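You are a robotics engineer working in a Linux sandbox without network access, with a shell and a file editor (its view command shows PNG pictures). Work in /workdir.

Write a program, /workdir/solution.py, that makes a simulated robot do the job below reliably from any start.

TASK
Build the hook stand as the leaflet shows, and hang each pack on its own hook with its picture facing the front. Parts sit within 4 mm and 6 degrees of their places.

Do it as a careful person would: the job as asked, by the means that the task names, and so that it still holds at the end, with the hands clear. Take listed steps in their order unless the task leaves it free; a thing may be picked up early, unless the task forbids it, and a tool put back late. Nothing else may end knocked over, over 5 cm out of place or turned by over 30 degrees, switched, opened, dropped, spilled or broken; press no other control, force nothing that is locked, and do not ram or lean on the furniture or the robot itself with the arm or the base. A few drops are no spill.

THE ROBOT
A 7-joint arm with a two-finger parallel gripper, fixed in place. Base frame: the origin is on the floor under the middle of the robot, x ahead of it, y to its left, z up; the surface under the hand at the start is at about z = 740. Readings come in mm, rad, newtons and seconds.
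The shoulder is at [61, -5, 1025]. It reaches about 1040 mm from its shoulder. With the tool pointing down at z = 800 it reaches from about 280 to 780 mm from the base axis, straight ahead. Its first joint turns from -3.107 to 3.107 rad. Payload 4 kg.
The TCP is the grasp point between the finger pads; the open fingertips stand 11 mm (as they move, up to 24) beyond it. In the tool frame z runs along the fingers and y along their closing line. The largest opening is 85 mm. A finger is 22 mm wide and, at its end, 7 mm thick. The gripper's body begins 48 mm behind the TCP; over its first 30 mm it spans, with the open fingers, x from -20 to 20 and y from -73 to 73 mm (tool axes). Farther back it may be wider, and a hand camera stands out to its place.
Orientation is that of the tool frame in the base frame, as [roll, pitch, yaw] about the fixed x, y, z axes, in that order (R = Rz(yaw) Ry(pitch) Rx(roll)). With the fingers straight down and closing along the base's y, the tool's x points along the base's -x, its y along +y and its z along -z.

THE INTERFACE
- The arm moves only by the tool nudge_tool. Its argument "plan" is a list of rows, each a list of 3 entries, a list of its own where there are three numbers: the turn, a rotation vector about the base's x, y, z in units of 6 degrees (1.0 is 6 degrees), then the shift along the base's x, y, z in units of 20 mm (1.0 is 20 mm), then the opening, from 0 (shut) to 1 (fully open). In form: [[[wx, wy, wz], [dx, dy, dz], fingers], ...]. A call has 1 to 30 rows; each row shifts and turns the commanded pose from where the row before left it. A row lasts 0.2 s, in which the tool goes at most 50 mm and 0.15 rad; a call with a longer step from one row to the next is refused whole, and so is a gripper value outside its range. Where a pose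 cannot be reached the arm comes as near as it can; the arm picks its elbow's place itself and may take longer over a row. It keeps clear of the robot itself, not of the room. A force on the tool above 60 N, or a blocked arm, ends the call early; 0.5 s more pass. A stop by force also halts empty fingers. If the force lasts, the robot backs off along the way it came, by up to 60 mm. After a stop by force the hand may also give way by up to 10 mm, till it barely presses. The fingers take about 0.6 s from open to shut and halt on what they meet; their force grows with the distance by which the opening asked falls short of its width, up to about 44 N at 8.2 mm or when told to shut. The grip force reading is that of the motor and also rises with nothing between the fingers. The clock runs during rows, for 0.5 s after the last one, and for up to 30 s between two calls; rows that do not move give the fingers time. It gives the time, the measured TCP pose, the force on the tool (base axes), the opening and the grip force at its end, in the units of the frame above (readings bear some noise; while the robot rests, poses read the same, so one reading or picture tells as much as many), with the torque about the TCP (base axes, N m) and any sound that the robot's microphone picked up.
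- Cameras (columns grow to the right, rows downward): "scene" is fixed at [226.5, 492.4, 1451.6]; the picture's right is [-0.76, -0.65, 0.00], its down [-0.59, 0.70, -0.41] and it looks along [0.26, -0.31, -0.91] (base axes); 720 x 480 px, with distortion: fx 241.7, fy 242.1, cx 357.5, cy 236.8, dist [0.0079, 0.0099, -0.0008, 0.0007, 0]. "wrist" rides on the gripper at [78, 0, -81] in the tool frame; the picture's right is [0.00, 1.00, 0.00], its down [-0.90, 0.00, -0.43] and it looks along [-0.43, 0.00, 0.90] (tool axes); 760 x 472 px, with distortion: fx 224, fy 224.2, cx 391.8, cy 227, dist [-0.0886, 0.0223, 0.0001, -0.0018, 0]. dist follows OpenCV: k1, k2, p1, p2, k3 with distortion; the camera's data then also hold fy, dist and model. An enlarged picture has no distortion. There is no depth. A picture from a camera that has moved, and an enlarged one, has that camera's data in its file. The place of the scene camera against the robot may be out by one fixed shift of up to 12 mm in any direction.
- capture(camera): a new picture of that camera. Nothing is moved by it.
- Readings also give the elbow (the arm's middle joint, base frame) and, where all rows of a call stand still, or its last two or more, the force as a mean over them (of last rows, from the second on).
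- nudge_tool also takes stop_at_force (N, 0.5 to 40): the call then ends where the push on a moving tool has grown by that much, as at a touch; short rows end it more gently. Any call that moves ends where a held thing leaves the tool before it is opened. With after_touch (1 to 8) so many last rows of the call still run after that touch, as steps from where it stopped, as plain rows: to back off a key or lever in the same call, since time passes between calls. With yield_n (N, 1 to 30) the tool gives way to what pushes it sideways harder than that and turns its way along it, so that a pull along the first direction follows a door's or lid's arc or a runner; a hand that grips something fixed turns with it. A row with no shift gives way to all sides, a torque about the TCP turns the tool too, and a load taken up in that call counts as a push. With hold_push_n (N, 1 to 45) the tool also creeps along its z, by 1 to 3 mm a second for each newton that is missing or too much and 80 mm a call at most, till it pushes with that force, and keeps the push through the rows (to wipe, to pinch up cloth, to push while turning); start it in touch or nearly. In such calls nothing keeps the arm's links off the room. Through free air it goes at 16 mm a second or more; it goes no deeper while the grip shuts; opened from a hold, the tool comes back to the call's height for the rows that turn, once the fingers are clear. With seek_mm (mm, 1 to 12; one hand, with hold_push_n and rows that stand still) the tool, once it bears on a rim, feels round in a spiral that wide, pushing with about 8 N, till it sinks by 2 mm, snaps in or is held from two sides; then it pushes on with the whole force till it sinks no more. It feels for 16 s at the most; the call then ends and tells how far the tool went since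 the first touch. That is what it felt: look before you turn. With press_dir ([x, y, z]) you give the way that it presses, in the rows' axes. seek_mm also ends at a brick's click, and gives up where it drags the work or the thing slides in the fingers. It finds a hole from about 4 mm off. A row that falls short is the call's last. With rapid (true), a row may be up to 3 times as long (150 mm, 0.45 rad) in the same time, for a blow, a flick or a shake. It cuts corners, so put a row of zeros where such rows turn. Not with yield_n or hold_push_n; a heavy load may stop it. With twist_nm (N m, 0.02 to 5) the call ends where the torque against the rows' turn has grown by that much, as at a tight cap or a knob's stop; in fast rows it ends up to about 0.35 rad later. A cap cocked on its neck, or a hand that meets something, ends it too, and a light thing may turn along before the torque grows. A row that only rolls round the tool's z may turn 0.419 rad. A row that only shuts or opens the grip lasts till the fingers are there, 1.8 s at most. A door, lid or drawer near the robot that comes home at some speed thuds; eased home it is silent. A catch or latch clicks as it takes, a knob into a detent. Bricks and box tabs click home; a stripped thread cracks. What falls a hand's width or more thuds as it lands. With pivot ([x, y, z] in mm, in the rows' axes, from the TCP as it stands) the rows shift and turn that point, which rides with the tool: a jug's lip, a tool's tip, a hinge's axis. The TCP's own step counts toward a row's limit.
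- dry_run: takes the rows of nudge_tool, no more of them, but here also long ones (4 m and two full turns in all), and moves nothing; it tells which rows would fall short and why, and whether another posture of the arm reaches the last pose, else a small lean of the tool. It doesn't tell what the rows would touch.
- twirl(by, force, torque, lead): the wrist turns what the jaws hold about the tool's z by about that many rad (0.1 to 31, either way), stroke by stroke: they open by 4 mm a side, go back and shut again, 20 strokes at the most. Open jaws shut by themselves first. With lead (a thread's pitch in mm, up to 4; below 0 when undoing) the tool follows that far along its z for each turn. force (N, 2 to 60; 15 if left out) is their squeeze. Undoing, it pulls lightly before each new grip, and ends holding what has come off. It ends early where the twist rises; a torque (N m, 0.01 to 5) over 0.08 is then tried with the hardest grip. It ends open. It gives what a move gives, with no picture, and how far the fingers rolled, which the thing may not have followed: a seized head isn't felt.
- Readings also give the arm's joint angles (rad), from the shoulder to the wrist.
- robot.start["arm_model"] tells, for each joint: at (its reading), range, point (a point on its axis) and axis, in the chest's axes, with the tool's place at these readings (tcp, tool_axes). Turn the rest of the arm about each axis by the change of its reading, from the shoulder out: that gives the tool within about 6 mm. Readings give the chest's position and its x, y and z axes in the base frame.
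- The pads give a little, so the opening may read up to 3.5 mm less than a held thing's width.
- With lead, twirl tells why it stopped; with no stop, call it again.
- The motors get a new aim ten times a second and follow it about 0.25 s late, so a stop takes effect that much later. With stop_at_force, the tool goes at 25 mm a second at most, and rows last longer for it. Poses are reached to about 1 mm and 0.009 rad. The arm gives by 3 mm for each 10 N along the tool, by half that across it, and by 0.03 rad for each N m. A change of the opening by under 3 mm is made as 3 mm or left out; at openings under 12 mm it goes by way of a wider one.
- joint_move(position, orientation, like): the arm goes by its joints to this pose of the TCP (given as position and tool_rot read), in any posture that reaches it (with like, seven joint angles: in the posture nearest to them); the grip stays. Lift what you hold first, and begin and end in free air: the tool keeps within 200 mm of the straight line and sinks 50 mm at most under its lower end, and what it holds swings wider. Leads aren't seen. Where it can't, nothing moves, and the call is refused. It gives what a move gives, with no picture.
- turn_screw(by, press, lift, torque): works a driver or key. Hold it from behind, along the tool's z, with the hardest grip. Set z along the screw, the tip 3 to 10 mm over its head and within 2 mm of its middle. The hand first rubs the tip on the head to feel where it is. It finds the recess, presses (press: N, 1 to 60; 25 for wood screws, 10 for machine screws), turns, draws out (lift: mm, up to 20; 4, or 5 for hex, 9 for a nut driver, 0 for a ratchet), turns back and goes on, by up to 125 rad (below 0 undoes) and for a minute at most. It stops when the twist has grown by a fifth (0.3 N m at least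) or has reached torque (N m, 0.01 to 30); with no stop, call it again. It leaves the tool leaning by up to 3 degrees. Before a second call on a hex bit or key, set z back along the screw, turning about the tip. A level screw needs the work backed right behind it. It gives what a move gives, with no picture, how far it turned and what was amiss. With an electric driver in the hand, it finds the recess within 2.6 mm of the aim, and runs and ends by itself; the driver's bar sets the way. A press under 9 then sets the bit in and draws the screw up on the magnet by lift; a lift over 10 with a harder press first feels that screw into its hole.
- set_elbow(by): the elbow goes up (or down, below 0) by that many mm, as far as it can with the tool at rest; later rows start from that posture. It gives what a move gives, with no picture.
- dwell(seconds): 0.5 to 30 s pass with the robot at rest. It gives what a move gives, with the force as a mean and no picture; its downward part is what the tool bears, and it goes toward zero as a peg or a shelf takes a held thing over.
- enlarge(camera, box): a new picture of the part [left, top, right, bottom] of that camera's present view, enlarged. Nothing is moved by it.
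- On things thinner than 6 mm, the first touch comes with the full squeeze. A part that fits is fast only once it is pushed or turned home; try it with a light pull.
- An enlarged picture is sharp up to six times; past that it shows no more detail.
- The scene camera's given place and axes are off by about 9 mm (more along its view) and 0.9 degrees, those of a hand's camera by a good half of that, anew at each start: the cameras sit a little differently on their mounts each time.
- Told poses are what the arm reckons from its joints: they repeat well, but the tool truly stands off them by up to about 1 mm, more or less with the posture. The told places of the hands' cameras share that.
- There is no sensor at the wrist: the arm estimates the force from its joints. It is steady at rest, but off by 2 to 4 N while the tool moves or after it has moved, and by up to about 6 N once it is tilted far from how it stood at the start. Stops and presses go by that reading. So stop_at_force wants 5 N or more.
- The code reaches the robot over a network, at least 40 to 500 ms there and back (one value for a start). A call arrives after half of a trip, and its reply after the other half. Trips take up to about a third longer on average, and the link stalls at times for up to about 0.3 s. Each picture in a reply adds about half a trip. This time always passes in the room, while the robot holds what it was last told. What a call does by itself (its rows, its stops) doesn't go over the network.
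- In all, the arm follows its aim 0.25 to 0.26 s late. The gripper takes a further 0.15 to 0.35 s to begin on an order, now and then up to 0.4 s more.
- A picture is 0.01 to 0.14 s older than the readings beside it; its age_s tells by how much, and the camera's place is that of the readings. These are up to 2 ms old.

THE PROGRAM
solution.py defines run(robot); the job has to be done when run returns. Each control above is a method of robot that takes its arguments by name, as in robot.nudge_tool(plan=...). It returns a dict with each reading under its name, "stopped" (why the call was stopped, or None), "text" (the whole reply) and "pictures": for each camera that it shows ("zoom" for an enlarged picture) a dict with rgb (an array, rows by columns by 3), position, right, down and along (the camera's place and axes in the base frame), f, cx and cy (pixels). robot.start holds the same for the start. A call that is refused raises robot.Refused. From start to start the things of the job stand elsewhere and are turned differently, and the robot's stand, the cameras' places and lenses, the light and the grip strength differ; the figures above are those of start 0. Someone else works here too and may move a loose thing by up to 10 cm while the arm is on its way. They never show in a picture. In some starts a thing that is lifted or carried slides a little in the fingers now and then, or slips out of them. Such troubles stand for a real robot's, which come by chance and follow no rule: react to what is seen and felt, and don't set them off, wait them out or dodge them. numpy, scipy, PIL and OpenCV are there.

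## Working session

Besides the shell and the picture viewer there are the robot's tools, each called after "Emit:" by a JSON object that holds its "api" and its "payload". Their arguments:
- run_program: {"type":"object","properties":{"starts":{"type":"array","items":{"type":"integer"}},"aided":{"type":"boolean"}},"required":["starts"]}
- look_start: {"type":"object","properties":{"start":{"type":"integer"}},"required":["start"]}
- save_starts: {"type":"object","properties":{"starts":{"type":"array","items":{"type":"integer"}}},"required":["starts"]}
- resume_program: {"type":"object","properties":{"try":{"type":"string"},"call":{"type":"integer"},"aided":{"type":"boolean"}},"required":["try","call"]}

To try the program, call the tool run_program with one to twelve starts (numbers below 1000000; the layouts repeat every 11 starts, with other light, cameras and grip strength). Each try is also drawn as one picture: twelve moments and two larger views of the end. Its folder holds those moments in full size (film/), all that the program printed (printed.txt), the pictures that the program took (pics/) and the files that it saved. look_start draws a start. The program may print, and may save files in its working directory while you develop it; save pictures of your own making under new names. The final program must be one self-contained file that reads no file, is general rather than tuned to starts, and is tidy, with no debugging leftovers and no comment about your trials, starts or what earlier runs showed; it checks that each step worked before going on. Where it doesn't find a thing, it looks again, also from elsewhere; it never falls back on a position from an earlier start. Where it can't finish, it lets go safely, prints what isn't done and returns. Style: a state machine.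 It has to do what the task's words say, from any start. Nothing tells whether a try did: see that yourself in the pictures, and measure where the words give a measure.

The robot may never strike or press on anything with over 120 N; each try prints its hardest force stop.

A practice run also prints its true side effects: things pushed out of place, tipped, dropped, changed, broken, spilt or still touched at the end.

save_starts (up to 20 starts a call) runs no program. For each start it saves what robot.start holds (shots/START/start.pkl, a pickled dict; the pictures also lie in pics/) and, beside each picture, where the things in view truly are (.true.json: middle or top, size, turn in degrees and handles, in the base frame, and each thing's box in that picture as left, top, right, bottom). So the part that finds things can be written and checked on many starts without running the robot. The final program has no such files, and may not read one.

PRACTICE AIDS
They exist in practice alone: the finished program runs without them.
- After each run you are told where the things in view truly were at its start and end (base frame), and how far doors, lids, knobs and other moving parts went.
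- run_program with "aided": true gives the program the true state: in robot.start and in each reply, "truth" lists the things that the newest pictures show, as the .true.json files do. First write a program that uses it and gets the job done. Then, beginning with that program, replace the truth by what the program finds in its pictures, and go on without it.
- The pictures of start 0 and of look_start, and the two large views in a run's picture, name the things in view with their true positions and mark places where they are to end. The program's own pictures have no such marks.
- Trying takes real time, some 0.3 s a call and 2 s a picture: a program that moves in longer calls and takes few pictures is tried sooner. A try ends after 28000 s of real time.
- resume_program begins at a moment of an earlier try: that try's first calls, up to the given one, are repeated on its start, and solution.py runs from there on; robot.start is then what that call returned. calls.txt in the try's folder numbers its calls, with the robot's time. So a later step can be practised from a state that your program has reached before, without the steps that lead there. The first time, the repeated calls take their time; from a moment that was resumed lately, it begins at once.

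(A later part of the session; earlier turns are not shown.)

```bash
cd /workdir && cat src/d_vision.py src/d_wseek.py
```

```text
# ---------------------------------------------------------------------------- vision

# Hue (degrees), saturation and brightness (share of white) of each colour.
COLOURS = {
    "yellow": ((48, 75), (0.55, 1), (0.45, 9)),
    "red": ((-18, 10), (0.38, 1), (0.15, 9)),
    "blue": ((198, 238), (0.38, 1), (0.12, 9)),
    "green": ((98, 152), (0.22, 1), (0.12, 9)),
    "purple": ((246, 292), (0.28, 1), (0.12, 9)),
    "pine": ((31, 52), (0.15, 0.65), (0.62, 9)),
    "wood": ((12, 42), (0.18, 0.8), (0.2, 0.8)),
    "glare": ((5, 42), (0.08, 0.45), (0.5, 0.95)),
    "pale": ((-30, 330), (0, 0.17), (0.55, 9)),
    "steel": ((-30, 330), (0, 0.3), (0.2, 9)),
}
MAP_CELL = 3.0
HOUSING = 15.0  # within this distance of its lens, the hand hides nothing from its camera
CHANCE_RATING = 0.35  # what an outline in a wrong place can reach


def sample(image, pixels):
    """Values of the image at a two-dimensional array of pixel positions."""
    return cv2.remap(image, pixels.astype(np.float32), None, cv2.INTER_LINEAR,
                     borderMode=cv2.BORDER_REPLICATE)


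def white_of(pictures):
    """The colour that white things have under this light."""
    rgb = np.vstack([picture.rgb[::4, ::4].reshape(-1, 3) for picture in pictures])
    rgb = rgb[rgb.max(1) < 252]
    return np.median(rgb[rgb.min(1) >= np.percentile(rgb.min(1), 88)], axis=0)


class Picture:
    """An undistorted picture from the hand camera; `hand` lists what hides parts of it."""

    def __init__(self, shot, pose, hand):
        self.rgb, self.pose, self.hand = shot["rgb"], pose, hand
        self.focal, self.centre = shot["f"], np.array([shot["cx"], shot["cy"]])
        self.size = np.array(self.rgb.shape[1::-1])
        self._tones, self._masks = {}, {}

    @property
    def eye(self):
        return self.pose[:3, 3]

    def project(self, points):
        seen = carry(inverse(self.pose), points)
        return self.centre + self.focal * seen[..., :2] / np.maximum(seen[..., 2:], 1.0)

    def inside(self, pixels, margin=4):
        return ((pixels > margin) & (pixels < self.size - 1 - margin)).all(-1)

    def tone(self, blur):
        if blur not in self._tones:
            self._tones[blur] = cv2.GaussianBlur(np.sqrt(self.rgb + np.float32(4)), (0, 0), blur)
        return self._tones[blur]

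    def mask(self, colour, white):
        if colour not in self._masks:
            self._masks[colour] = self._classify(colour, white)
        return self._masks[colour]

    def _classify(self, colour, white):
        if colour == "foreign":  # anything but the bench top
            wood, glare, pine = (self.mask(name, white) for name in ("wood", "glare", "pine"))
            return np.maximum(1 - wood - glare, pine)
        balanced = (self.tone(1) ** 2 - 4) / np.float32(white)
        hsv = cv2.cvtColor(np.maximum(balanced, 0), cv2.COLOR_RGB2HSV)
        hsv[..., 0] = (hsv[..., 0] + 30) % 360 - 30
        low, high = np.transpose(COLOURS["wood"])
        bench = hsv[((hsv >= low) & (hsv <= high)).all(2)]
        low, high = np.transpose(COLOURS[colour])
        if colour == "pine" and len(bench):  # yellower and lighter than the bench
            low[[0, 2]] = np.median(bench[:, 0]) + 3.5, np.median(bench[:, 2]) * 1.08
        return ((hsv >= low) & (hsv <= high)).all(2).astype(np.float32)

    def unhidden(self, points, bodies):
        """Indices of the points that are in the picture with nothing in front."""
        index = np.flatnonzero(self.inside(self.project(points)))
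        for body in [*bodies, *self.hand]:
            index = index[~body.blocks(self.eye, points[index], HOUSING * (body in self.hand))]
        return index


class Camera:
    """Takes enlarged pictures with the hand camera; `place` is its pose in the tool frame."""

    def __init__(self, robot, arm):
        self.robot, self.arm = robot, arm
        shot = robot.start["pictures"]["wrist"]
        told = shift(*shot["position"])
        axes = np.transpose([shot["right"], shot["down"], shot["along"]])
        told[:3, :3] = Rotation.from_matrix(axes).as_matrix()
        self.place = inverse(arm.pose) @ told
        self.lens = np.array([[shot["f"], 0, shot["cx"]], [0, shot["fy"], shot["cy"]], [0, 0, 1]])
        self.distortion = np.array(shot["dist"], float)
        self.size = np.array(shot["rgb"].shape[1::-1])

    def _enlarge(self, seen, margin):
        """The enlarged shot round these points of the camera's frame."""
        seen = np.column_stack([seen[:, :2], np.maximum(seen[:, 2], 20)])
        pixels = cv2.projectPoints(seen, np.zeros(3), np.zeros(3), self.lens, self.distortion)[0]
        pixels = np.clip(pixels[:, 0], 0, self.size)
        size = np.clip(np.ptp(pixels, axis=0) + 2 * margin, self.size / 6, self.size)
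        corner = np.clip((pixels.min(0) + pixels.max(0) - size) / 2, 0, self.size - size)
        reply = self.robot.enlarge(camera="wrist", box=[int(v) for v in (*corner, *corner + size)])
        return reply["pictures"]["zoom"]

    def close_up(self, points, margin=14):
        shot = self._enlarge(carry(inverse(self.arm.pose @ self.place), points), margin)
        return Picture(shot, self.arm.pose @ self.place, [self.arm.hand])

    def wide(self):
        """A picture of the whole field that the fingers leave free."""
        return self.close_up(carry(self.arm.pose @ self.place, grid([0], [-105, 9], [100])), 0)

    def fingers(self):
        """A picture of the open fingers, posed in the tool frame."""
        return Picture(self._enlarge(carry(inverse(self.place), PADS.corners), 24), self.place, [])


class Outline:
    """The edges of a body that a picture should show."""

    on_wire = False
    vagueness = 0.15  # how far, in mm, such a line may be seen from where it is
    least_blur = 0.0

    def __init__(self, picture, body, others, limit=400):
        shape = body.shape
        chosen = shape.on_wire == self.on_wire
        points = carry(body.pose, shape.points[chosen])
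        index = picture.unhidden(points, [body, *others])
        stride = max(1, math.ceil(len(index) / limit))
        index = index[::stride]
        tangents = shape.tangents[chosen][index] @ body.pose[:3, :3].T
        self.picture, self.points = picture, points[index]
        self.pixels = picture.project(self.points)
        ahead = picture.project(self.points + 0.1 * tangents) - self.pixels
        self.along = unit(ahead)
        self.normals = self.along @ [[0, 1], [-1, 0]]
        self.grain = carry(inverse(picture.pose), self.points)[:, 2] / picture.focal
        # Each sample counts by its length on view.  A line against the background counts
        # more than one between two faces, and a printed one counts most.
        sight = unit(self.points - picture.eye)
        backed = np.all([body.blocks(picture.eye, self.points + 60 * sight
                                     + side * unit(np.cross(tangents, sight)))
                         for side in (-0.8, 0.8)], axis=0)
        length = np.linalg.norm(ahead, axis=1) * 10 * self.grain * shape.spacing * stride
        self.weights = length * np.select([shape.printed[chosen][index], backed], [2.5, 0.35], 1)

    def _blur(self, millimetres):
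        pixels = max(millimetres, self.least_blur) / np.median(self.grain)
        return 2 ** int(np.clip(np.log2(pixels), 0, 3))

    def _contrast(self, look, pixels, way, apart):
        return np.linalg.norm(look(pixels + apart * way) - look(pixels - apart * way), axis=2)

    def support(self, motions, tolerance):
        """For each motion of the body, the length of outline that then lies on edges."""
        blur = self._blur(tolerance * 0.7)
        look = functools.partial(sample, self.picture.tone(blur))
        moved = self.points @ motions[:, :3, :3].transpose(0, 2, 1) + motions[:, None, :3, 3]
        pixels = self.picture.project(moved)
        across, along = (self._contrast(look, pixels, way, 1.3 * blur)
                         for way in (self.normals, self.along))
        contrast = np.maximum(across - along, 0)
        return (contrast / (contrast + 1.2) * self.picture.inside(pixels)) @ self.weights

    def offsets(self, reach):
        """How far (mm) the likeliest edge lies from each sample, and how clear it is."""
        def look(pixels):
            return sum(sample(tone, pixels + k * self.along) for k in (-3, -1, 1, 3)) / 4

        blur = self._blur(reach / 3)
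        tone = self.picture.tone(blur)
        limit = max(2.5 * blur, reach / np.median(self.grain))
        steps = span(limit + 0.5 * blur, blur / 2)
        line = self.pixels + steps[:, None, None] * self.normals
        slope = self._contrast(look, line, self.normals, blur).T
        before, here, after, steps = slope[:, :-2], slope[:, 1:-1], slope[:, 2:], steps[1:-1]
        merit = ((here > before) & (here >= after)) * np.minimum(here, 1.5)
        merit = merit * np.exp(-1.5 * (steps / limit) ** 2)
        best = np.arange(len(merit)), merit.argmax(1)
        bend = np.minimum(before[best] - 2 * here[best] + after[best], -1e-6)
        offset = steps[best[1]] + np.clip(0.25 * (before[best] - after[best]) / bend, -1, 1) * blur
        return offset * self.grain, np.clip((here[best] - 0.15) / 0.5, 0, 1) * (merit[best] > 0)

    def slopes(self, frame):
        """How the samples move across their edges with a twist of this frame."""
        camera = self.picture.pose
        skew = -((self.pixels - self.picture.centre) * self.normals).sum(1) / self.picture.focal
        push = np.column_stack([self.normals, skew]) @ camera[:3, :3].T @ frame[:3, :3]
        return np.hstack([push, np.cross(carry(inverse(frame), self.points), push)])


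class WireOutline(Outline):
    """The wires of a body; they show as streaks that differ from what lies on either side."""

    on_wire = True
    vagueness = 0.35
    least_blur = 1.0

    def _contrast(self, look, pixels, way, apart):
        middle, aside = look(pixels), way * np.maximum(3 / self.grain, 2 * apart)[:, None]
        return np.minimum(*(np.linalg.norm(look(pixels + side * aside) - middle, axis=2)
                            for side in (-1, 1)))


def outlines(body, pictures, others, limit=400):
    sorts = (Outline, WireOutline) if body.shape.on_wire.any() else (Outline,)
    found = [sort(picture, body, others, limit) for picture in pictures for sort in sorts]
    return [outline for outline in found if len(outline.points) >= 6]


def agreement(body, pictures, others):
    """The share of the body's outline that lies on edges, and the length on view.

    Lines across count as much as lines along, so a long thing cannot slide unnoticed.
    """
    rated = total = 0.0
    for picture in pictures:
        eased = Body(body.shape, body.pose)
        if len(pictures) > 1:  # far-apart views disagree by a millimetre or two
            refine(eased, shift(*body.middle), np.array([2, 2, 2, 0, 0, 0.01]), [picture],
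                   others, (3, 2))
        found, sought = np.eye(2), 2 * np.eye(2)
        for outline in outlines(eased, [picture], others, 800):
            offset, clarity = outline.offsets(4 * outline.vagueness + 2 * np.median(outline.grain))
            scatter = np.hypot(max(2 * outline.vagueness, body.shape.radius / 240),
                               0.9 * outline.grain)
            hit = clarity * np.exp(-0.5 * (offset / scatter) ** 2)
            found = found + (outline.normals.T * outline.weights * hit) @ outline.normals
            sought = sought + (outline.normals.T * outline.weights) @ outline.normals
        length = np.trace(sought) - 4
        rated += length * math.sqrt(np.linalg.det(found) / np.linalg.det(sought))
        total += length
    return rated / max(total, 1.0), total


def refine(body, frame, freedom, pictures, others, reaches):
    """Draws the body onto the edges by twists of `frame` about as large as `freedom`."""
    prior, total = 1 / (freedom + 1e-6) ** 2, np.zeros(6)
    for reach in reaches:
        rows = [np.zeros((0, 9))]
        for outline in outlines(body, pictures, others):
            offset, clarity = outline.offsets(reach)
            noise = np.hypot(outline.vagueness, 0.5 * outline.grain)
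            rows.append(np.column_stack([
                outline.slopes(frame), offset, np.maximum(reach / 3, 2 * noise),
                clarity * outline.weights / (20 * noise ** 2)]))
        rows = np.vstack(rows)
        slopes, (offset, scale, trust), step = rows[:, :6], rows[:, 6:].T, np.zeros(6)
        for softness in (3, 2, 1.5, 1, 1, 1):
            weight = trust / (1 + ((offset - slopes @ step) / (softness * scale)) ** 2) ** 2
            step = np.linalg.solve((slopes.T * weight) @ slopes + np.diag(prior),
                                   (slopes.T * weight) @ offset - prior * total)
        total += step
        body.pose = frame @ twist(step) @ inverse(frame) @ body.pose


def distinct(twists, support, count, apart):
    """The best supported twists that are no near neighbours of better ones."""
    twists, chosen = twists[np.argsort(-support)], []
    while len(twists) and len(chosen) < count:
        chosen.append(twists[0])
        twists = twists[(np.abs(twists - twists[0]) > apart).any(1)]
    return np.array(chosen)


def locate(body, frame, freedom, pictures, others, rivals=1):
    """Searches round the body's pose for its outline.  Returns the body as found, rated.

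    `freedom` gives the shifts (mm) along and the turns (degrees) about the axes of `frame`.
    The search runs from coarse to fine; `rivals` guesses are followed to the end.
    """
    def motions(twists):
        moves = np.tile(np.eye(4), (len(twists), 1, 1))
        moves[:, :3, :3] = Rotation.from_rotvec(twists[:, 3:]).as_matrix()
        moves[:, :3, 3] = twists[:, :3]
        return frame @ moves @ inverse(frame)

    freedom = np.array([*freedom[:3], *np.radians(freedom[3:])])
    lever = np.linalg.norm(carry(body.pose, body.shape.points) - frame[:3, 3], axis=1).max()
    scales = np.array([1, 1, 1, *[1.5 / lever] * 3])
    step = 0.8
    while np.prod([len(span(f, step * s)) for f, s in zip(freedom, scales)]) > 2500:
        step *= 1.15
    twists = grid(*[span(f, step * s) for f, s in zip(freedom, scales)])
    views = outlines(body, pictures, others, 160)
    while True:
        moves = motions(twists)
        support = sum((view.support(moves, step) for view in views), np.zeros(len(twists)))
        support *= 1 - 0.03 * ((twists / (freedom + 1e-6)) ** 2).sum(1)
        if step <= 1.2:
            break
        step /= 2
        nearby = grid(*[[-step * s, 0, step * s] if f > step * s else [0]
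                        for f, s in zip(freedom, scales)])
        best = distinct(twists, support, max(4, 2500 // len(nearby)), 2.5 * step * scales)
        twists = np.unique((best[:, None] + nearby).reshape(-1, 6).round(6), axis=0)
    guesses = [Body(body.shape, move @ body.pose)
               for move in motions(distinct(twists, support, rivals, 2 * scales))]
    for guess in guesses:
        refine(guess, frame, freedom, pictures, others, (1.5, 1.0, 0.7, 0.5))
        guess.rating, guess.on_view = agreement(guess, pictures, others)
        guess.merit = (guess.rating - CHANCE_RATING) * math.sqrt(guess.on_view)
    return max(guesses, key=lambda guess: guess.merit)


def uncovered(picture, bodies):
    """A mask of the pixels that lie off these bodies."""
    mask = np.ones(picture.rgb.shape[:2], np.float32)
    for body in bodies:
        for box in body.shape.boxes:
            corners = np.int32(picture.project(carry(body.pose, grid(*box))))
            cv2.fillConvexPoly(mask, cv2.convexHull(corners), 0)
        for pixel in np.int32(picture.project(carry(body.pose, body.shape.points))).tolist():
            cv2.circle(mask, pixel, 4, 0, -1)
    return mask


class TopView:
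    """A map of the bench, made by laying the pictures onto level planes."""

    def __init__(self, pictures, white):
        self.pictures, self.white = pictures, white
        eyes = np.array([picture.eye[:2] for picture in pictures])
        self.origin = eyes.min(0) - 400
        xs, ys = (np.arange(a, b, MAP_CELL) for a, b in zip(self.origin, eyes.max(0) + 400))
        self.cells = np.dstack(np.meshgrid(xs, ys))

    def level(self, z):
        return np.dstack([self.cells, np.full(self.cells.shape[:2], z)])

    def share(self, colour, z, known=(), counted=1.0):
        """For each cell at this height, the share of its views that show the colour.

        A view of a known body is `counted` instead.
        """
        hits = views = 0.0
        for picture in self.pictures:
            pixels = picture.project(self.level(z))
            seen = picture.inside(pixels, 0)
            mask = np.where(uncovered(picture, known), picture.mask(colour, self.white), counted)
            hits, views = hits + seen * sample(mask, pixels), views + seen
        return np.float32(hits / np.maximum(views, 1))

    def look_up(self, layer, points):
        return sample(layer, (points[None, :, :2] - self.origin) / MAP_CELL)[0]

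    def patches(self, colour, z, length, width, count):
        """Poses of the best matches for a level rectangle of this colour."""
        share = self.share(colour, z)
        offsets = span(math.hypot(length, width) / 2 + 18, MAP_CELL)
        x, y = np.meshgrid(offsets, offsets)
        angles = np.arange(0, 180, min(15, 600 / length))
        matches = []
        for angle in np.radians(angles):
            beyond = np.maximum(np.abs(x * np.cos(angle) + y * np.sin(angle)) - length / 2,
                                np.abs(y * np.cos(angle) - x * np.sin(angle)) - width / 2)
            core, rim = beyond <= 0, (beyond > 3) & (beyond < 15)
            matches.append(cv2.filter2D(share, -1, np.float32(core / core.sum() - rim / rim.sum())))
        best, turned = np.max(matches, 0), np.argmax(matches, 0)
        poses = []
        while len(poses) < count and best.max() > 0.12:
            cell = np.unravel_index(best.argmax(), best.shape)
            poses.append(shift(*self.cells[cell], z) @ turn(Z_AXIS, angles[turned[cell]]))
            best[np.linalg.norm(self.cells - self.cells[cell], axis=2) < 0.6 * length] = 0
        return poses


# ---------------------------------------------------------------------- fallen things

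SCAN_CELLS = 15  # cells of the search grid in a shape's radius
TALLEST = 125.0  # how high the things that are no part of the job are taken to be


def difference(now, then):
    """How much each pixel differs, from 0 to 1, from an earlier picture from the same place."""
    pixels = np.dstack(np.meshgrid(*map(np.arange, now.size)))
    rays = np.dstack([(pixels - now.centre) / now.focal, np.ones(pixels.shape[:2])])
    rays = rays @ now.pose[:3, :3].T
    ground = now.eye + rays * (TABLE_Z - now.eye[2]) / rays[..., 2:]
    ratio = 2 * np.log(now.tone(1) / sample(then.tone(1), then.project(ground)))
    ratio -= np.median(ratio, axis=(0, 1))
    lighter = ratio.mean(2)
    tinge = np.linalg.norm(ratio - lighter[..., None], axis=2)
    return np.clip(np.max([tinge / 0.12, lighter / 0.25, -lighter / 0.6], axis=0) - 0.6, 0, 1)


class Changes:
    """Where a lost body can be: where it `was`, and where the bench no longer looks as it did."""

    def __init__(self, view, earlier, was):
        self.view = view
        self.masks = [np.ones(now.rgb.shape[:2]) if was.pose is None
                      else np.maximum(difference(now, then), 1 - uncovered(now, [was]))
                      for now, then in zip(view.pictures, earlier.pictures)]

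    def hull(self, points, masks, spread, windows=None):
        """How far the pictures agree on their masks at a two-dimensional array of points.

        A picture has no say on points that lie outside it or outside its window.
        """
        least, views = 1.0, 0
        for index, (picture, mask) in enumerate(zip(self.view.pictures, masks)):
            pixels = picture.project(points)
            seen = picture.inside(pixels)
            if windows:
                seen &= sample(windows[index], pixels) > 0.5
            values = sample(cv2.dilate(mask, np.ones((2 * spread + 1,) * 2)), pixels)
            least, views = np.minimum(least, np.where(seen, values, 1)), views + seen
        return np.float32(least * (views / len(masks)) ** 2)

    def spots(self, colour, known, apart):
        """Yields the places where something of this colour has appeared, the clearest first."""
        cells, heights = self.view.cells, TABLE_Z + np.array([8, 20, 35, 60, 100, 150])
        windows = [uncovered(picture, known) for picture in self.view.pictures]
        masks = [mask * picture.mask(colour, self.view.white) * window
                 for picture, mask, window in zip(self.view.pictures, self.masks, windows)]
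        layers = [cv2.GaussianBlur(self.hull(self.view.level(z), masks, 1, windows), (0, 0),
                                   12 / MAP_CELL) for z in heights]
        best, layer = np.max(layers, 0), np.argmax(layers, 0)
        while best.max() > 0.02:
            cell = np.unravel_index(best.argmax(), best.shape)
            middle = cells[cell]
            for _ in range(6):
                near = np.linalg.norm(cells - middle, axis=2) < apart
                middle = np.average(cells[near], axis=0, weights=best[near])
            yield np.array([*middle, heights[layer[cell]]])
            best[near] = best[cell] = 0


def edge_tensors(picture, others, points, blur):
    """For each point a matrix M: t M t tells how well a line along t there lies on edges.

    The edges of known bodies are left out.
    """
    grain = np.linalg.norm(points.mean((0, 1)) - picture.eye) / picture.focal
    tone = picture.tone(1 if grain > 0.35 else 2)
    across, down = (np.gradient(tone, axis=axis) / grain for axis in (1, 0))
    field = np.dstack([(across ** 2 - down ** 2).sum(2), 2 * (across * down).sum(2)])
    field = np.float32(field / ((across ** 2 + down ** 2).sum(2, keepdims=True) + 0.25))
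    for outline in [line for body in others for line in outlines(body, [picture], others, 2000)]:
        for pixel in np.int32(outline.pixels).tolist():
            cv2.circle(field, pixel, round((3.5 if outline.on_wire else 2.2) / grain), 0, -1)
    pixels = picture.project(points)
    field = sample(cv2.GaussianBlur(field, (0, 0), blur / grain), pixels)
    square, skew = np.moveaxis(field * picture.inside(pixels)[..., None], 2, 0)
    slant = (pixels - picture.centre) / picture.focal
    to_picture = picture.pose[:3, :2].T - slant[..., None] * picture.pose[:3, 2]
    flat = np.stack([-square, -skew, -skew, square], 2).reshape(*square.shape, 2, 2)
    return np.swapaxes(to_picture, 2, 3) @ flat @ to_picture


def attitudes(shape):
    """Rotations that point the shape's long side every way and roll it about that side."""
    long_side_first = np.roll(np.eye(3), np.ptp(shape.corners, axis=0).argmax(), axis=1)
    angles = [(roll, pitch, yaw) for roll, pitch in grid(np.arange(0, 360, 22.5), span(90, 10))
              for yaw in np.arange(0, 360, 360 / max(1, round(36 * math.cos(math.radians(pitch)))))]
    return Rotation.from_euler("xyz", angles, degrees=True).as_matrix() @ long_side_first


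def unlike(shape, rated, apart):
    """Yields bodies at the rated poses, the best first, leaving out near neighbours."""
    given = []
    for rating, pose in sorted(rated, key=lambda entry: -entry[0]):
        body = Body(shape, pose)
        if all(body.distance_to(other) > apart for other in given):
            body.rating = rating
            given.append(body)
            yield body


def scan(shape, spot, pictures, others, changes):
    """Bodies near the spot whose edges lie on new edges: in any attitude, and flat on the bench."""
    cell, reach = shape.radius / SCAN_CELLS, SCAN_CELLS
    floor = max(spot[2] - 2 * shape.radius, TABLE_Z - 2 * cell)
    zs = np.arange(floor, spot[2] + 2 * shape.radius, cell)
    xs, ys = (value + cell * span(2 * reach, 1) for value in spot[:2])
    points = grid(zs, ys, xs)[:, ::-1].reshape(-1, len(xs), 3)
    tensors = sum(edge_tensors(picture, others, points, 0.8 * cell) for picture in pictures)
    changed = changes.hull(points, changes.masks, round(cell / 2)).ravel()
    tensors = ((tensors + 0.1 * np.eye(3)).reshape(-1, 9).T * changed).astype(np.float32, "C")
    chosen = np.linspace(0, len(shape.points) - 1, 96).astype(int)
    local, axes = shape.points[chosen] - shape.middle, np.abs(shape.tangents[chosen]).argmax(1)
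    sights = unit(np.array([spot - picture.eye for picture in pictures]))
    anyhow, flat = [], []
    for rotation in attitudes(shape):
        lines = np.float32(np.einsum("ik,jk->kij", rotation, rotation).reshape(3, 9)) @ tensors
        lines = lines.reshape(3, len(zs), len(ys), len(xs))
        offsets = np.round(local @ rotation.T / cell).astype(int)
        middle = np.array([reach, reach, 2 - offsets[:, 2].min()])
        layers = len(zs) - reach - middle[2]
        if layers <= 0:
            continue
        total = sum(lines[axis, z:z + layers, y:y + 2 * reach + 1, x:x + 2 * reach + 1]
                    for axis, (x, y, z) in zip(axes.tolist(), (offsets + middle).tolist()))
        on_view = (1 - (sights @ rotation) ** 2).sum(0)[axes].sum()
        level = np.abs(rotation[2]).max() > 0.99 and floor < TABLE_Z
        for rated, sums in [(anyhow, total), (flat, total[:1])][:2 if level else 1]:
            x, y, z = middle + np.unravel_index(sums.argmax(), sums.shape)[::-1]
            pose = shift(xs[x], ys[y], zs[z])
            pose[:3, :3] = rotation
            rated.append((sums.max() / math.sqrt(on_view), pose @ shift(*-shape.middle)))
    return [body for rated, count in ((anyhow, 20), (flat, 14))
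            for body in itertools.islice(unlike(shape, rated, 4 * cell), count)]


def strangers(view, known):
    """Bodies that take in whatever else is seen to stand on the bench top."""
    def rims(mask, margin):
        solid = cv2.morphologyEx(np.uint8(mask), cv2.MORPH_OPEN, np.ones((9, 9)))
        return cv2.findContours(cv2.dilate(solid, np.ones((2 * margin + 1,) * 2)),
                                cv2.RETR_EXTERNAL, cv2.CHAIN_APPROX_SIMPLE)[0]

    def filled(rim):
        return cv2.drawContours(np.zeros(view.cells.shape[:2]), [rim], 0, 1, cv2.FILLED)

    top = max(rims(view.share("wood", TABLE_Z) > 0.5, 6), key=cv2.contourArea)
    top, bodies = cv2.erode(filled(cv2.convexHull(top)), np.ones((13, 13))), []
    for rim in rims(top * view.share("foreign", TABLE_Z, known, 0) > 0.45, 3):
        blot, boxes = filled(rim), []
        for row in range(0, len(blot), 3):
            ends = np.flatnonzero(np.diff(blot[row:row + 3].max(0), prepend=0, append=0))
            boxes += [(*MAP_CELL * np.array([left - 1, right, row - 1, row + 3]), 0, TALLEST)
                      for left, right in ends.reshape(-1, 2)]
        lines = [[(*MAP_CELL * cell, z) for cell in rim[:, 0]] for z in (0, TALLEST)]
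        bodies.append(Body(Shape(boxes, lines, creases=False, spacing=8),
                           shift(*view.origin, TABLE_Z)))
    return bodies
```

```bash
cd /workdir && cat src/e_parts.py; cat dev/wrap.py
```

```text
# ----------------------------------------------------------------------------- parts

# The tool's pose in the part's frame, the width held, the opening asked, the lean and a cost.
Grasp = collections.namedtuple("Grasp", "pose width ask lean cost")


def grasps(width, ask, points, spins, leans, depths, side=np.eye(4)):
    """Grasps from the part's top or another side, the fingertips `depth` beyond each point."""
    found = []
    for (i, point), spin, lean, (j, depth) in itertools.product(
            enumerate(points), spins, leans, enumerate(depths)):
        pose = shift(*point) @ side @ turn(Z_AXIS, spin) @ turn(Y_AXIS, lean) @ POINT_DOWN
        found.append(Grasp(pose @ shift(z=depth - fingertip(width)), width, ask, lean,
                           30 * i + 15 * j + abs(lean) + 0.3 * max(lean, 0)))
    return found


def either_way(*angles):
    return [sign * angle for angle in angles for sign in (-1, 1)]


# How an upright thing shows from above: as a level rectangle of its colour round `middle`.
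# It is tried at these turns, and may be off by so much (mm and degrees).
Patch = collections.namedtuple("Patch", "middle length width turns shift turn")


@dataclasses.dataclass(eq=False)
class Kind:
    """What all things of one sort share."""

    shape: Shape
    patch: Patch = None
    paint: np.ndarray = ()  # points that show the thing's colour
    grasps: list = ()
    spare_grasps: list = ()  # for a part that has fallen over
    rests: list = ()  # the attitudes in which it may be set down, the best first
    twins: list = (np.eye(4),)  # turns that leave it the same
    way_in: list = ()  # shifts from its place that lead it there
    press: float = 0.0  # how far past its place it is sent
    guard: float = 14.0  # the force (N) at which that move is given up
    pivot: tuple = (0, 0, 0)  # where it is borne
    play: tuple = ()  # how far it may sit off a seat, as shifts and turns about the pivot


UPRIGHT, HALF_TURN, QUARTERS = np.eye(4), turn(Z_AXIS, 180), (0, 90, 180, 270)
ALL_ROUND = np.arange(-180, 180, 15)
FOOT_KIND = Kind(
    FOOT, Patch((0, -36, 10), 201, 29, (0, 180), 15, 4), grid(span(95, 10), [-48, -24], [10]),
    [grasp for x in (-115, 115)
     for grasp in grasps(24, 0, [(x, 35, 26)], QUARTERS, span(20, 10), [6])])
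BLOCK_KIND = Kind(
    BLOCK, Patch((0, 0, 15), 265, 65, (0, 180), 15, 5), grid(span(125, 10), [-25], [8]))
LEAFLET_KIND = Kind(
    LEAFLET, Patch((0, 20, 5), 420, 30, (0, 180), 25, 4), grid(span(200, 10), [2], [4]))
POST_KIND = Kind(
    POST, grasps=grasps(15, 0, [(0, 0, 57)], QUARTERS, span(60, 10), (14, -1)),
    spare_grasps=grasps(15, 0, [(0, 0, 50), (0, 0, 25), (0, 0, 0)], QUARTERS,
                        either_way(35, 45, 55, 70, 90), (4, 0, -4)),
    rests=[turn(Y_AXIS, 90)],
    twins=[turn(Z_AXIS, spin) @ turn(X_AXIS, end) for end in (0, 180) for spin in QUARTERS],
    way_in=[(0, 0, 42), (0, 0, 0)], press=3.0, pivot=(0, 0, -60), play=(3, 3, 4, 2, 2, 2))
BAR_KIND = Kind(
    BAR, Patch((0, 0, 22), 254, 10, [0], 8, 4), grid(span(120, 6), [0], [15]),
    grasps(8, 0, [(x, 0, 12) for x in (0, 25, -25)], (0, 180), span(30, 10), (9, 4)),
    grasps(8, 0, [(x, 0, 12) for x in (0, 36, -36)], (0, 180), ALL_ROUND, [3])
    + grasps(24.2, 0, [(36, 0, 13.1), (-36, 0, 13.1)], (0, 180), ALL_ROUND, (2, -1),
             turn(X_AXIS, 90)),
    rests=[UPRIGHT, turn(Y_AXIS, 90), turn(X_AXIS, 90), turn(X_AXIS, 180)],
    twins=[UPRIGHT, HALF_TURN],
    way_in=[(0, 0, 31), (0, 0, 0)], press=3.0, play=(5, 5, 5, 1.5, 1.5, 1.5))
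BETWEEN_HOOKS = grasps(8, 8, [(x, 0, 20) for x in (36, -36)], (0, 180), span(30, 10), [4])
HOOK_KIND = Kind(
    HOOK, grasps=grasps(13.6, 0, [(0, 0, -9)], (0, 180), span(40, 10), (10, 5)),
    spare_grasps=grasps(13.6, 0, [(0, 0, -9), (5, 0, -7), (-5, 0, -7)], (0, 180), ALL_ROUND,
                        (4, -1))
    + grasps(26, 0, [(0, 0, -12)], (90, 270), ALL_ROUND, (4, -2, -6))
    + grasps(19, 0, [(0, -25, -26), (0, -48, -26)], (90, 270), ALL_ROUND, (8, 3)),
    rests=[turn(X_AXIS, 5), turn(Y_AXIS, 90), turn(Y_AXIS, -90),
           *(turn(X_AXIS, angle) for angle in (-39, -90, -112, 160))],
    way_in=[(0, -3, 38), (0, -3, 23.5), (0, -0.2, 23.5), (0, -0.2, 0)], press=2.0,
    play=(5, 4, 0.5, 5, 1, 2))
PACK_KIND = Kind(
    PACK, Patch((0, 0, 75), 46, 22, (0, 45, 90, 135), 20, 24), grid([-19, 19], [0], [80, 89, 99]),
    grasps(46, 43, [(0, 0, 62)], (90, 270), span(50, 10), (6, -5)),
    grasps(46, 43, [(0, 0, 55), (0, 0, 30)], (90, 270), ALL_ROUND, (6, 0, -4))
    + grasps(21.8, 19, [(0, 0, 50), (0, 0, 30)], (0, 180), ALL_ROUND, (6, -5)),
    rests=[UPRIGHT, turn(X_AXIS, -90), turn(X_AXIS, 90), turn(Y_AXIS, 90), turn(Y_AXIS, -90)],
    way_in=[(0, -53, 6), (0, -30, 6), (0, -20, 4.5), (0, 0, 4), (0, 0, 0.5)], guard=8,
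    pivot=(0, 0, 94), play=(5, 10, 2, 4, 3, 6))

# Places as the leaflet shows them, and where the block holds its parts.
SOCKETS = [shift(x, 35, 87) for x in (-115, 115)]
BAR_PLACE = shift(0, 35, 142)
NOTCHES = [shift(x, 0, 24) for x in (-72, 0, 72)]
ON_HOOK = shift(0, -33.5, -118.5)
# The joints have play: a hook hangs a little low, and more so once the stand bears a pack.
EMPTY_SAG, LOADED_SAG = shift(0, 0, -2.0), shift(0, -2.5, -4.2)
CARD_CHROMA = np.array([0.17, 0.03, -0.2])
PACK_COLOURS = ["blue", "green", "purple"]
BLOCK_HOLES = [shift(x, 0, 83) for x in (-64, -112)]
BLOCK_RAIL = [shift(x, 17, 48) for x in (-12.5, 45.5, 103.5)]
NESTED = [{POST, BLOCK}, {POST, BAR}, {HOOK, BAR}]  # pairs that fit closely into one another


class Thing(Body):
    """Something on the bench; its pose is None while it is not found.

    holder: the thing that it stands in or hangs on.  slot: which of its kind's places it is for.
    home: it has been seen to sit there as it should.  doubtful: something has happened since.
    tries: how often its handling has failed.
    urgent: it has fallen or is hemmed in, and is fetched before more parts get in the way.
    pushes: where it lay each time that it was pushed, and that push.
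    lost_at: where it was last known to be.  searches: how often in a row it was sought in vain.
    """

    def __init__(self, name, kind, colour="steel", slot=None):
        super().__init__(kind.shape, None)
        self.name, self.kind, self.colour, self.slot = name, kind, colour, slot
        self.tries, self.urgent, self.pushes = 0, False, []
        self.lost_at, self.searches = None, 0
        self.lose()

    def lose(self):
        if self.pose is not None:
            self.lost_at = self.middle
        self.pose, self.holder, self.home, self.doubtful = None, None, False, False
        self.facing_known = self.kind is not PACK_KIND

    def offset_from(self, place):
        """How far the pivot is from where it would be at this place, in the place's axes."""
        return carry(inverse(place) @ self.pose, self.kind.pivot) - self.kind.pivot


class Bench:
    """All that is known about the things on the bench."""

    def __init__(self):
        self.foot = Thing("foot", FOOT_KIND, "yellow")
        self.block = Thing("hook block", BLOCK_KIND, "pine")
        self.posts = [Thing(f"post {i + 1}", POST_KIND) for i in range(2)]
        self.bar = Thing("crossbar", BAR_KIND, "red", 0)
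        self.hooks = [Thing(f"hook {i + 1}", HOOK_KIND) for i in range(3)]
        self.packs = [Thing(f"{colour} pack", PACK_KIND, colour, slot)
                      for slot, colour in enumerate(PACK_COLOURS)]
        self.steps = [self.posts, [self.bar], self.hooks, self.packs]
        self.parts = [part for step in self.steps for part in step]
        self.things = [self.foot, self.block, *self.parts]
        self.leaflets, self.strangers = [], []
        self.vacated = []  # the parts as they lay when they were taken
        self.white = None

    def bodies(self, *but):
        return [thing for thing in self.things + self.leaflets
                if thing.pose is not None and thing not in but]

    def obstacles(self, part):
        """What the hand must avoid; strangers matter once the part is not as it was laid out."""
        return self.bodies(part) + (self.strangers if part.tries else [])

    def holds(self, holder, body):
        return body in self.parts and body.holder is holder

    def borne_by(self, part):
        """The parts of the next step that rest on this one."""
        kind = {POST_KIND: BAR_KIND, BAR_KIND: HOOK_KIND, HOOK_KIND: PACK_KIND}.get(part.kind)
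        return [other for other in self.parts
                if other.kind is kind and other.holder is part.holder is self.foot
                and (kind is not PACK_KIND or other.slot == part.slot)]

    def doubt(self):
        for part in self.parts:
            part.doubtful = part.home

    def to_review(self):
        """The doubtful parts that bear no part in its place, which would vouch for them."""
        return [part for part in self.parts[::-1] if part.home and part.doubtful
                and not any(other.home for other in self.borne_by(part))]

    def move(self, thing, pose):
        """Gives a thing a new pose; what it holds goes with it."""
        for part in self.parts:
            if part.holder is thing:
                part.pose = pose @ inverse(thing.pose) @ part.pose
        thing.pose = pose

    def vacant_slots(self, part):
        """The places that would do for this part, and that no other has taken."""
        step = next(step for step in self.steps if part in step)
        taken = [other.slot for other in step if other is not part and other.holder is self.foot]
        return [slot for slot in ([part.slot] if part in self.packs else range(len(step)))
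                if slot not in taken]

    def free_slots(self, part):
        """The places that this part may go to now: none till the steps before it are done."""
        earlier = itertools.takewhile(lambda other: other.kind is not part.kind, self.parts)
        return self.vacant_slots(part) if all(other.home for other in earlier) else []

    def drawn_place(self, kind, slot):
        """The place in the leaflet, in the foot's frame."""
        if kind is POST_KIND:
            return SOCKETS[slot]
        if kind is BAR_KIND:
            return BAR_PLACE
        return BAR_PLACE @ NOTCHES[slot] @ (ON_HOOK if kind is PACK_KIND else UPRIGHT)

    def place(self, kind, slot):
        """Where the part has to go."""
        drawn = self.foot.pose @ self.drawn_place(kind, slot)
        if kind is not PACK_KIND:
            return drawn
        loaded = any(pack.holder for pack in self.packs)
        return drawn @ (LOADED_SAG if loaded else EMPTY_SAG)

    def open_places(self, part):
        """The part as it would be in each place that it may go to now."""
        return [Body(part.shape, self.place(part.kind, slot)) for slot in self.free_slots(part)]

    def sits_well(self, part, slack=1.0):
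        """Whether the part is borne at its place, and level."""
        place = self.place(part.kind, part.slot)
        turned = np.degrees(place[:3, :3].T @ rotation_between(place, part.pose))
        allowed = np.array((6, 1.2, 1.2) if part.kind is BAR_KIND else (8, 6, 6))
        return (np.linalg.norm(part.offset_from(place)) < 4 * slack
                and (np.abs(turned) < slack * allowed).all())

    def settle(self, part):
        """Takes note of it where a part that was lost has come to rest in a place of the stand."""
        for slot in self.vacant_slots(part):
            place = self.place(part.kind, slot)
            part.pose = min((part.pose @ twin for twin in part.kind.twins),
                            key=lambda pose: gap(pose, place)[1])
            leeway = (8, 35 if part.kind is PACK_KIND else 8, 12)
            if (np.abs(part.offset_from(place)) < leeway).all() and part.pose[2, 2] > 0.9:
                part.slot, part.holder = slot, self.foot
                part.home = self.sits_well(part) and part.facing_known
                return

    def way_to(self, pose, kind):
        """The poses that lead a part of this kind to this pose on the stand."""
        return [shift(*self.foot.pose[:3, :3] @ offset) @ pose for offset in kind.way_in]

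    def way_out(self, part):
        """The part's poses from clear of its holder down to where it is."""
        if part.holder is self.foot:
            return self.way_to(part.pose, part.kind)[:-1] + [part.pose]
        for rise in [40] if part.holder else range(16, 65, 8):
            lifted = Body(part.shape, shift(z=rise) @ part.pose)
            if all(lifted.clearance(other, 5) > 4 for other in self.bodies(part)
                   if part.clearance(other, 5) < 2):
                break
        return [lifted.pose, part.pose]


def tint(thing, body, pictures, others, white):
    """The share of the thing's painted points that show its colour with it at this pose."""
    if not len(thing.kind.paint):
        return 1.0
    points, values = carry(body.pose, thing.kind.paint), [np.zeros(0)]
    for picture in pictures:
        index = picture.unhidden(points, others)
        if len(index):
            mask = picture.mask(thing.colour, white)
            values.append(sample(mask, picture.project(points[index])[None])[0])
    values = np.concatenate(values)
    return values.mean() if len(values) else 0.0


def plausible(thing, body, pictures, others, white):
    """Whether the thing at this pose would be clear of all else, and shows its colour there."""
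    solid = [other for other in others if {thing.shape, other.shape} not in NESTED]
    return (body.lowest > TABLE_Z - 4 and all(body.clearance(other) > -3 for other in solid)
            and tint(thing, body, pictures, others, white) > 0.5)


def sightings(thing, view, others):
    """Yields each likely place of the thing, upright on the bench top."""
    middle, length, width, turns, off, askew = thing.kind.patch
    for patch in view.patches(thing.colour, TABLE_Z + middle[2], length, width, 6):
        guesses = [Body(thing.shape, patch @ turn(Z_AXIS, angle) @ inverse(shift(*middle)))
                   for angle in turns]
        found = max((locate(guess, patch, (off, off, 0, 0, 0, askew), view.pictures, others)
                     for guess in guesses), key=lambda body: body.rating)
        if found.rating > 0.5 and plausible(thing, found, view.pictures, others, view.white):
            yield found


def search(thing, view, others):
    """The best sighting of the whole thing, or None."""
    best = None
    for found in sightings(thing, view, others):
        whole = any(picture.inside(picture.project(found.corners), -10).all()
                    for picture in view.pictures)
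        if whole and (best is None or found.rating > best.rating):
            best = found
            if best.rating > 0.72:
                break
    return best


def identify(part, spot, pictures, others, changes, places):
    """The part as it lies near this spot, in whatever attitude or in one of its places; or None."""
    def fit(guess, off, askew, rivals):
        return locate(guess, shift(*guess.middle), (off,) * 3 + (askew,) * 3, pictures, others,
                      rivals)

    guesses = scan(part.shape, spot, pictures, others, changes)
    guesses += [place for place in places if math.dist(place.middle, spot) < part.shape.radius]
    found = [fit(guess, 1.5 * part.shape.radius / SCAN_CELLS, 8, 1) for guess in guesses]
    for count, off in ((4, part.shape.radius / 14), (2, 3)):
        found = sorted(found, key=lambda body: -body.rating)[:count]
        found += [fit(body, off, 5, 6) for body in found]
    found = [body for body in found if body.rating > 0.62
             and plausible(part, body, pictures, others, changes.view.white)]
    return max(found, key=lambda body: body.rating, default=None)


def search_leaflets(view, others):
    """The leaflets that face the robot; the hand has to keep clear of them."""
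    leaflets, wood = [], view.share("wood", TABLE_Z)
    found = sightings(Thing("leaflet", LEAFLET_KIND, "pale"), view, others)
    for sheet in sorted(found, key=lambda body: -body.rating):
        before = carry(sheet.pose, grid(span(200, 10), [-12], [0]))
        if (sheet.rating > 0.6 and sheet.pose[:3, 1] @ (sheet.middle - SHOULDER) > 0
                and view.look_up(wood, before).mean() > 0.4
                and all(sheet.clearance(other) > 0 for other in leaflets)):
            leaflets.append(sheet)
    return leaflets


def faces_front(pack, picture, others, white):
    """Whether the pack's -y face is the one with the picture; None where that is unclear.

    The picture is printed on the pack's own colour, while the back is plain card.
    """
    def chroma(points):
        logs = np.log(sample(picture.tone(1), picture.project(points)[None])[0] ** 2 / white)
        return logs - logs.mean(1, keepdims=True) - CARD_CHROMA

    slant = pack.pose[:3, 1] @ unit(picture.eye - pack.middle)
    face = carry(pack.pose, grid(span(18, 3), [math.copysign(11, slant)], np.arange(36, 69, 2)))
    face = face[picture.unhidden(face, [pack, *others])]
    tab = carry(pack.pose, grid([-19, 19], [0], np.arange(78, 101, 2)))
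    tab = tab[picture.unhidden(tab, others)]
    if abs(slant) < 0.3 or len(face) < 80 or len(tab) < 5:
        return None
    own = np.median(chroma(tab), axis=0)
    coloured = np.percentile(chroma(face) @ own / (own @ own), 85)
    return None if 0.27 < coloured < 0.36 else bool((coloured > 0.3) == (slant < 0))


# ======================= development wrapper =======================
import pickle, time, traceback, os
np.set_printoptions(precision=1, suppress=True, linewidth=200)
_LOG = open('log.txt', 'w'); _N = [0]; _TRUTH = {}
_print = print
def _log(*a): _print(*a, file=_LOG, flush=True)
def print(*a): _print(*a); _log('PRINT', *a)
class _Spy:
    def __init__(s, r): s.r = r; s.start = r.start; s.Refused = r.Refused; s.n = 0; s.t = 0
    def __getattr__(s, name):
        def call(**k):
            rep = getattr(s.r, name)(**k); s.n += 1
            if rep.get('truth'): _TRUTH['t'] = rep['truth']
            if 'position' in rep and name != 'enlarge':
                s.t = rep['time_s']
                T = shift(*rep['position']); T[:3, :3] = Rotation.from_euler('xyz', rep['tool_rot']).as_matrix()
                snd = [l for l in rep['text'].split('\n') if 'sound' in l.lower() or 'hear' in l.lower()]
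                _log(f"   #{s.n} t{s.t:.0f} {name[:5]} n{len(k.get('plan', []))} g{k.get('stop_at_force')} p{np.array(rep['position'])} F{np.array(rep['force'])} w{rep['grip_width']} f{rep['finger_force']} dq{np.abs(np.array(rep['joint angles']) - posture(T)[0]).max():.2f} e{ease(T):.0f}", rep['stopped'] or '', *snd)
            return rep
        return call
def _overlay(pic, body, others):
    im = pic.rgb[:, :, ::-1].copy()
    for u in [u for o in outlines(body, [pic], others, 3000) for u in o.pixels]: cv2.circle(im, (int(round(u[0] * 8)), int(round(u[1] * 8))), 7, (255, 255, 0), -1, 8, 3)
    return im
_WIDE = [0]; _wide = Camera.wide
def _w(self):
    p = _wide(self); _WIDE[0] = p.focal; return p
Camera.wide = _w
_measure = Job.measure
def _m(self, thing, frame, freedom, picture, *a):
    f = _measure(self, thing, frame, freedom, picture, *a); _N[0] += 1
    d = inverse(thing.pose) @ f.pose
    _log(f" {'w' if abs(picture.focal - _WIDE[0]) < 0.01 else 'm'}{_N[0]} {thing.name} r{f.rating:.2f} v{f.on_view:.0f} f{picture.focal:.0f} d{d[:3, 3]} {np.degrees(rotation_between(np.eye(4), d))} at{f.middle}")
    tr = None
    if _TRUTH.get('t'):
        key = {'po': 'post', 'cr': 'crossbar', 'fo': 'foot', 'bl': 'bag clip', 'gr': 'jar label', 'pu': 'sachet', 'ho': 'hook block' if 'block' in thing.name else 'loop hook'}[thing.name[:2]]
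        c = sorted([t for t in _TRUTH['t'] if key in t['name']], key=lambda t: np.linalg.norm(f.middle - t['centre']))
        if c:
            tr = c[0]; e = f.middle - tr['centre']
            if abs(picture.focal - _WIDE[0]) > 0.01 or np.abs(e).max() > 5: _log(f"      err{e} tilt {math.degrees(math.acos(min(1, abs(f.pose[2, 2])))):.1f}/{tr['tilt']} yaw {heading(f.pose):.0f}/{tr['yaw']:.0f}")
    others = self.bench.bodies(thing)
    if abs(picture.focal - _WIDE[0]) > 0.01 or f.rating < 0.66:
        cv2.imwrite(f'm{_N[0]:03d}.jpg', _overlay(picture, f, others), [1, 85])
    names = {id(v): k for k, v in globals().items() if isinstance(v, Shape)}
    if not hasattr(picture, 'tag'):
        picture.tag = _N[0]; cv2.imwrite(f'p{_N[0]:03d}.jpg', picture.rgb[:, :, ::-1], [1, 97])
    pickle.dump(dict(pic=picture.tag, pose=picture.pose, focal=picture.focal, centre=picture.centre, tool=picture.hand[0].pose, width=self.arm.width, name=thing.name, shape=names[id(thing.shape)], guess=thing.pose, found=f.pose, rating=f.rating, frame=frame, freedom=freedom, white=self.bench.white, truth=tr, others=[(names[id(o.shape)], o.pose) for o in others]), open(f'm{_N[0]:03d}.pkl', 'wb'))
    return f
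Job.measure = _m
_identify = identify
def identify(part, spot, pictures, others, changes, places):
    f = _identify(part, spot, pictures, others, changes, places); _N[0] += 1
    key = {'po': 'post', 'cr': 'crossbar', 'bl': 'bag clip', 'gr': 'jar label', 'pu': 'sachet', 'ho': 'loop hook'}[part.name[:2]]
    tr = sorted([t for t in _TRUTH.get('t', []) if key in t['name']], key=lambda t: np.linalg.norm(spot - t['centre']))[:1]
    _log(f' seek{_N[0]} {part.name} spot {spot} n{len(pictures)}', f and f'r{f.rating:.2f} at {f.middle} tilt {math.degrees(math.acos(np.clip(f.pose[2, 2], -1, 1))):.0f}', [(t['centre'], t['tilt']) for t in tr])
    cv2.imwrite(f's{_N[0]:03d}.jpg', np.hstack([cv2.resize(_overlay(p, f, others) if f else p.rgb[:, :, ::-1], (570, 354)) for p in pictures]), [1, 85])
    return f
_front = faces_front
def faces_front(*a):
    v = _front(*a); _log(' facing', a[0].name, v); return v
def _wrap(name):
    fn = getattr(Job, name)
    def w(self):
        t0 = time.process_time()
        _log(name.upper(), self.part.name if self.part else '')
        r = fn(self)
        if name == 'choose' and r is State.PUSH: _log('  plan push slot None', self.part.name, self.plan.start[:3, 3], self.plan.end[:3, 3], self.plan.start[:3, 2])
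        if name == 'choose' and r in (State.APPROACH, State.CARRY):
            g = self.plan.grasp
            _log(f'  plan {self.part.name} slot {self.plan.slot} lean {math.degrees(math.acos(min(1, abs(g.pose[2, 2])))):.0f} cost {g.cost} w{g.width} open {self.plan.take}/{self.plan.leave}', '' if self.plan.spot is None else f'spot {self.plan.spot[:3, 3]} up {self.plan.spot[2, :3]}')
        if name == 'park' and _TRUTH.get('t'):
            self.camera.wide()
        if name in ('park', 'survey') and _TRUTH.get('t'):
            _log('   TRUE', [(t['name'][:9], [int(v) for v in t['centre']], int(t['yaw']), t['tilt']) for t in _TRUTH['t'] if any(k in t['name'] for k in ('post', 'bar', 'loop', 'pack', 'foot'))])
        if name == 'calibrate': _log('  place', self.camera.place[:3, 3])
        if name == 'survey':
            _log('  ', [(getattr(b, 'name', 'leaflet'), b.middle.round().tolist(), round(heading(b.pose))) for b in self.bench.bodies() if not getattr(b, 'holder', None)])
            pickle.dump(dict(white=self.view.white, pics=[dict(rgb=cv2.imencode('.jpg', p.rgb, [1, 97])[1], pose=p.pose, focal=p.focal, centre=p.centre, tool=p.hand[0].pose, width=self.arm.width) for p in self.view.pictures], bodies=[(b.name, b.pose, b.holder and b.holder.name, b.slot) for b in (self.bench.foot, self.bench.block, *self.bench.parts)], leaflets=[l.pose for l in self.bench.leaflets], truth=_TRUTH.get('t')), open(f'survey{self.robot.n}.pkl', 'wb'))
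        if time.process_time() - t0 > 4: _log(f'  cpu {time.process_time() - t0:.1f}')
        return r
    setattr(Job, name, w)
for _s in State:
    if _s is not State.DONE: _wrap(_s.name.lower())
_FORCED = __FORCED__
_DROPS = {}
_travel = Job.travel
def _t(self, target, watch=False, paths=None):
    if self.load and (watch or paths): _log('  route', 'high' if not paths else [round(min(b.lowest for b in moving_bodies(t, self.cargo)) - TABLE_Z) for t in paths[1]])
    if self.load and watch and _DROPS.get(self.part.name, 2) < 1 and self.plan.slot is not None:
        share = _DROPS.pop(self.part.name); paths = paths or self.paths_to(target)
        if paths:
            path = subdivide([self.arm.aim] + paths[0][1:] + paths[1][1:] + paths[2][1:], 35, 7.5); k = max(1, int(len(path) * share))
            a = self.arm; ask = a.opening; rows = []; chunk = [a.aim] + path[:k + 2]
            for i, (p, q) in enumerate(zip(chunk, chunk[1:])):
                a.opening = ask if i < k - 1 else self.plan.grasp.width + 8; rows.append(a._row(p, q))
            rows += [a._row(chunk[-1], chunk[-1])] * 4
            if len(rows) > 30: self.robot.nudge_tool(plan=rows[:-30][:30])
            a._read(self.robot.nudge_tool(plan=rows[-30:])); a.aim = a.pose.copy(); a.set_opening(ask)
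            print(f'FORCED {self.part.name} at {share:.2f} from {carry(a.pose @ self.load.pose, self.part.shape.middle)}'); self.go([])
    return _travel(self, target, watch, paths)
Job.travel = _t
_go = Job.go
def _g(self, poses, **o):
    if self.load and o.get('step') == 6 and o.get('settle') == 3 and _DROPS.get(self.part.name, 0) >= 1:
        share = _DROPS.pop(self.part.name) - 1; a = self.arm; ask = a.opening
        path = subdivide([a.aim] + list(poses), 2, 2); a.move(path[:max(1, int(len(path) * share))], step=6, guard=o['guard'])
        a.set_opening(self.plan.grasp.width + 8); a.set_opening(self.plan.grasp.width + 8); a.set_opening(ask)
        print(f'FORCED {self.part.name} in insertion at {share:.2f}')
    return _go(self, poses, **o)
Job.go = _g
def run(robot):
    rng = np.random.default_rng(int(abs(robot.start['position'][1]) * 10 + robot.start['pictures']['wrist']['rgb'][::50, ::50].sum()))
    for names in [('post 1', 'post 2'), ('crossbar',), ('hook 1', 'hook 2', 'hook 3'), ('blue pack', 'green pack', 'purple pack')]:
        if rng.uniform() < _FORCED: _DROPS[names[rng.integers(len(names))]] = rng.uniform(0.05, 0.95) if rng.uniform() > __INSERT__ else rng.uniform(1, 1.6)
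    try: Job(_Spy(robot)).run()
    except Exception: _log(traceback.format_exc()); raise
```

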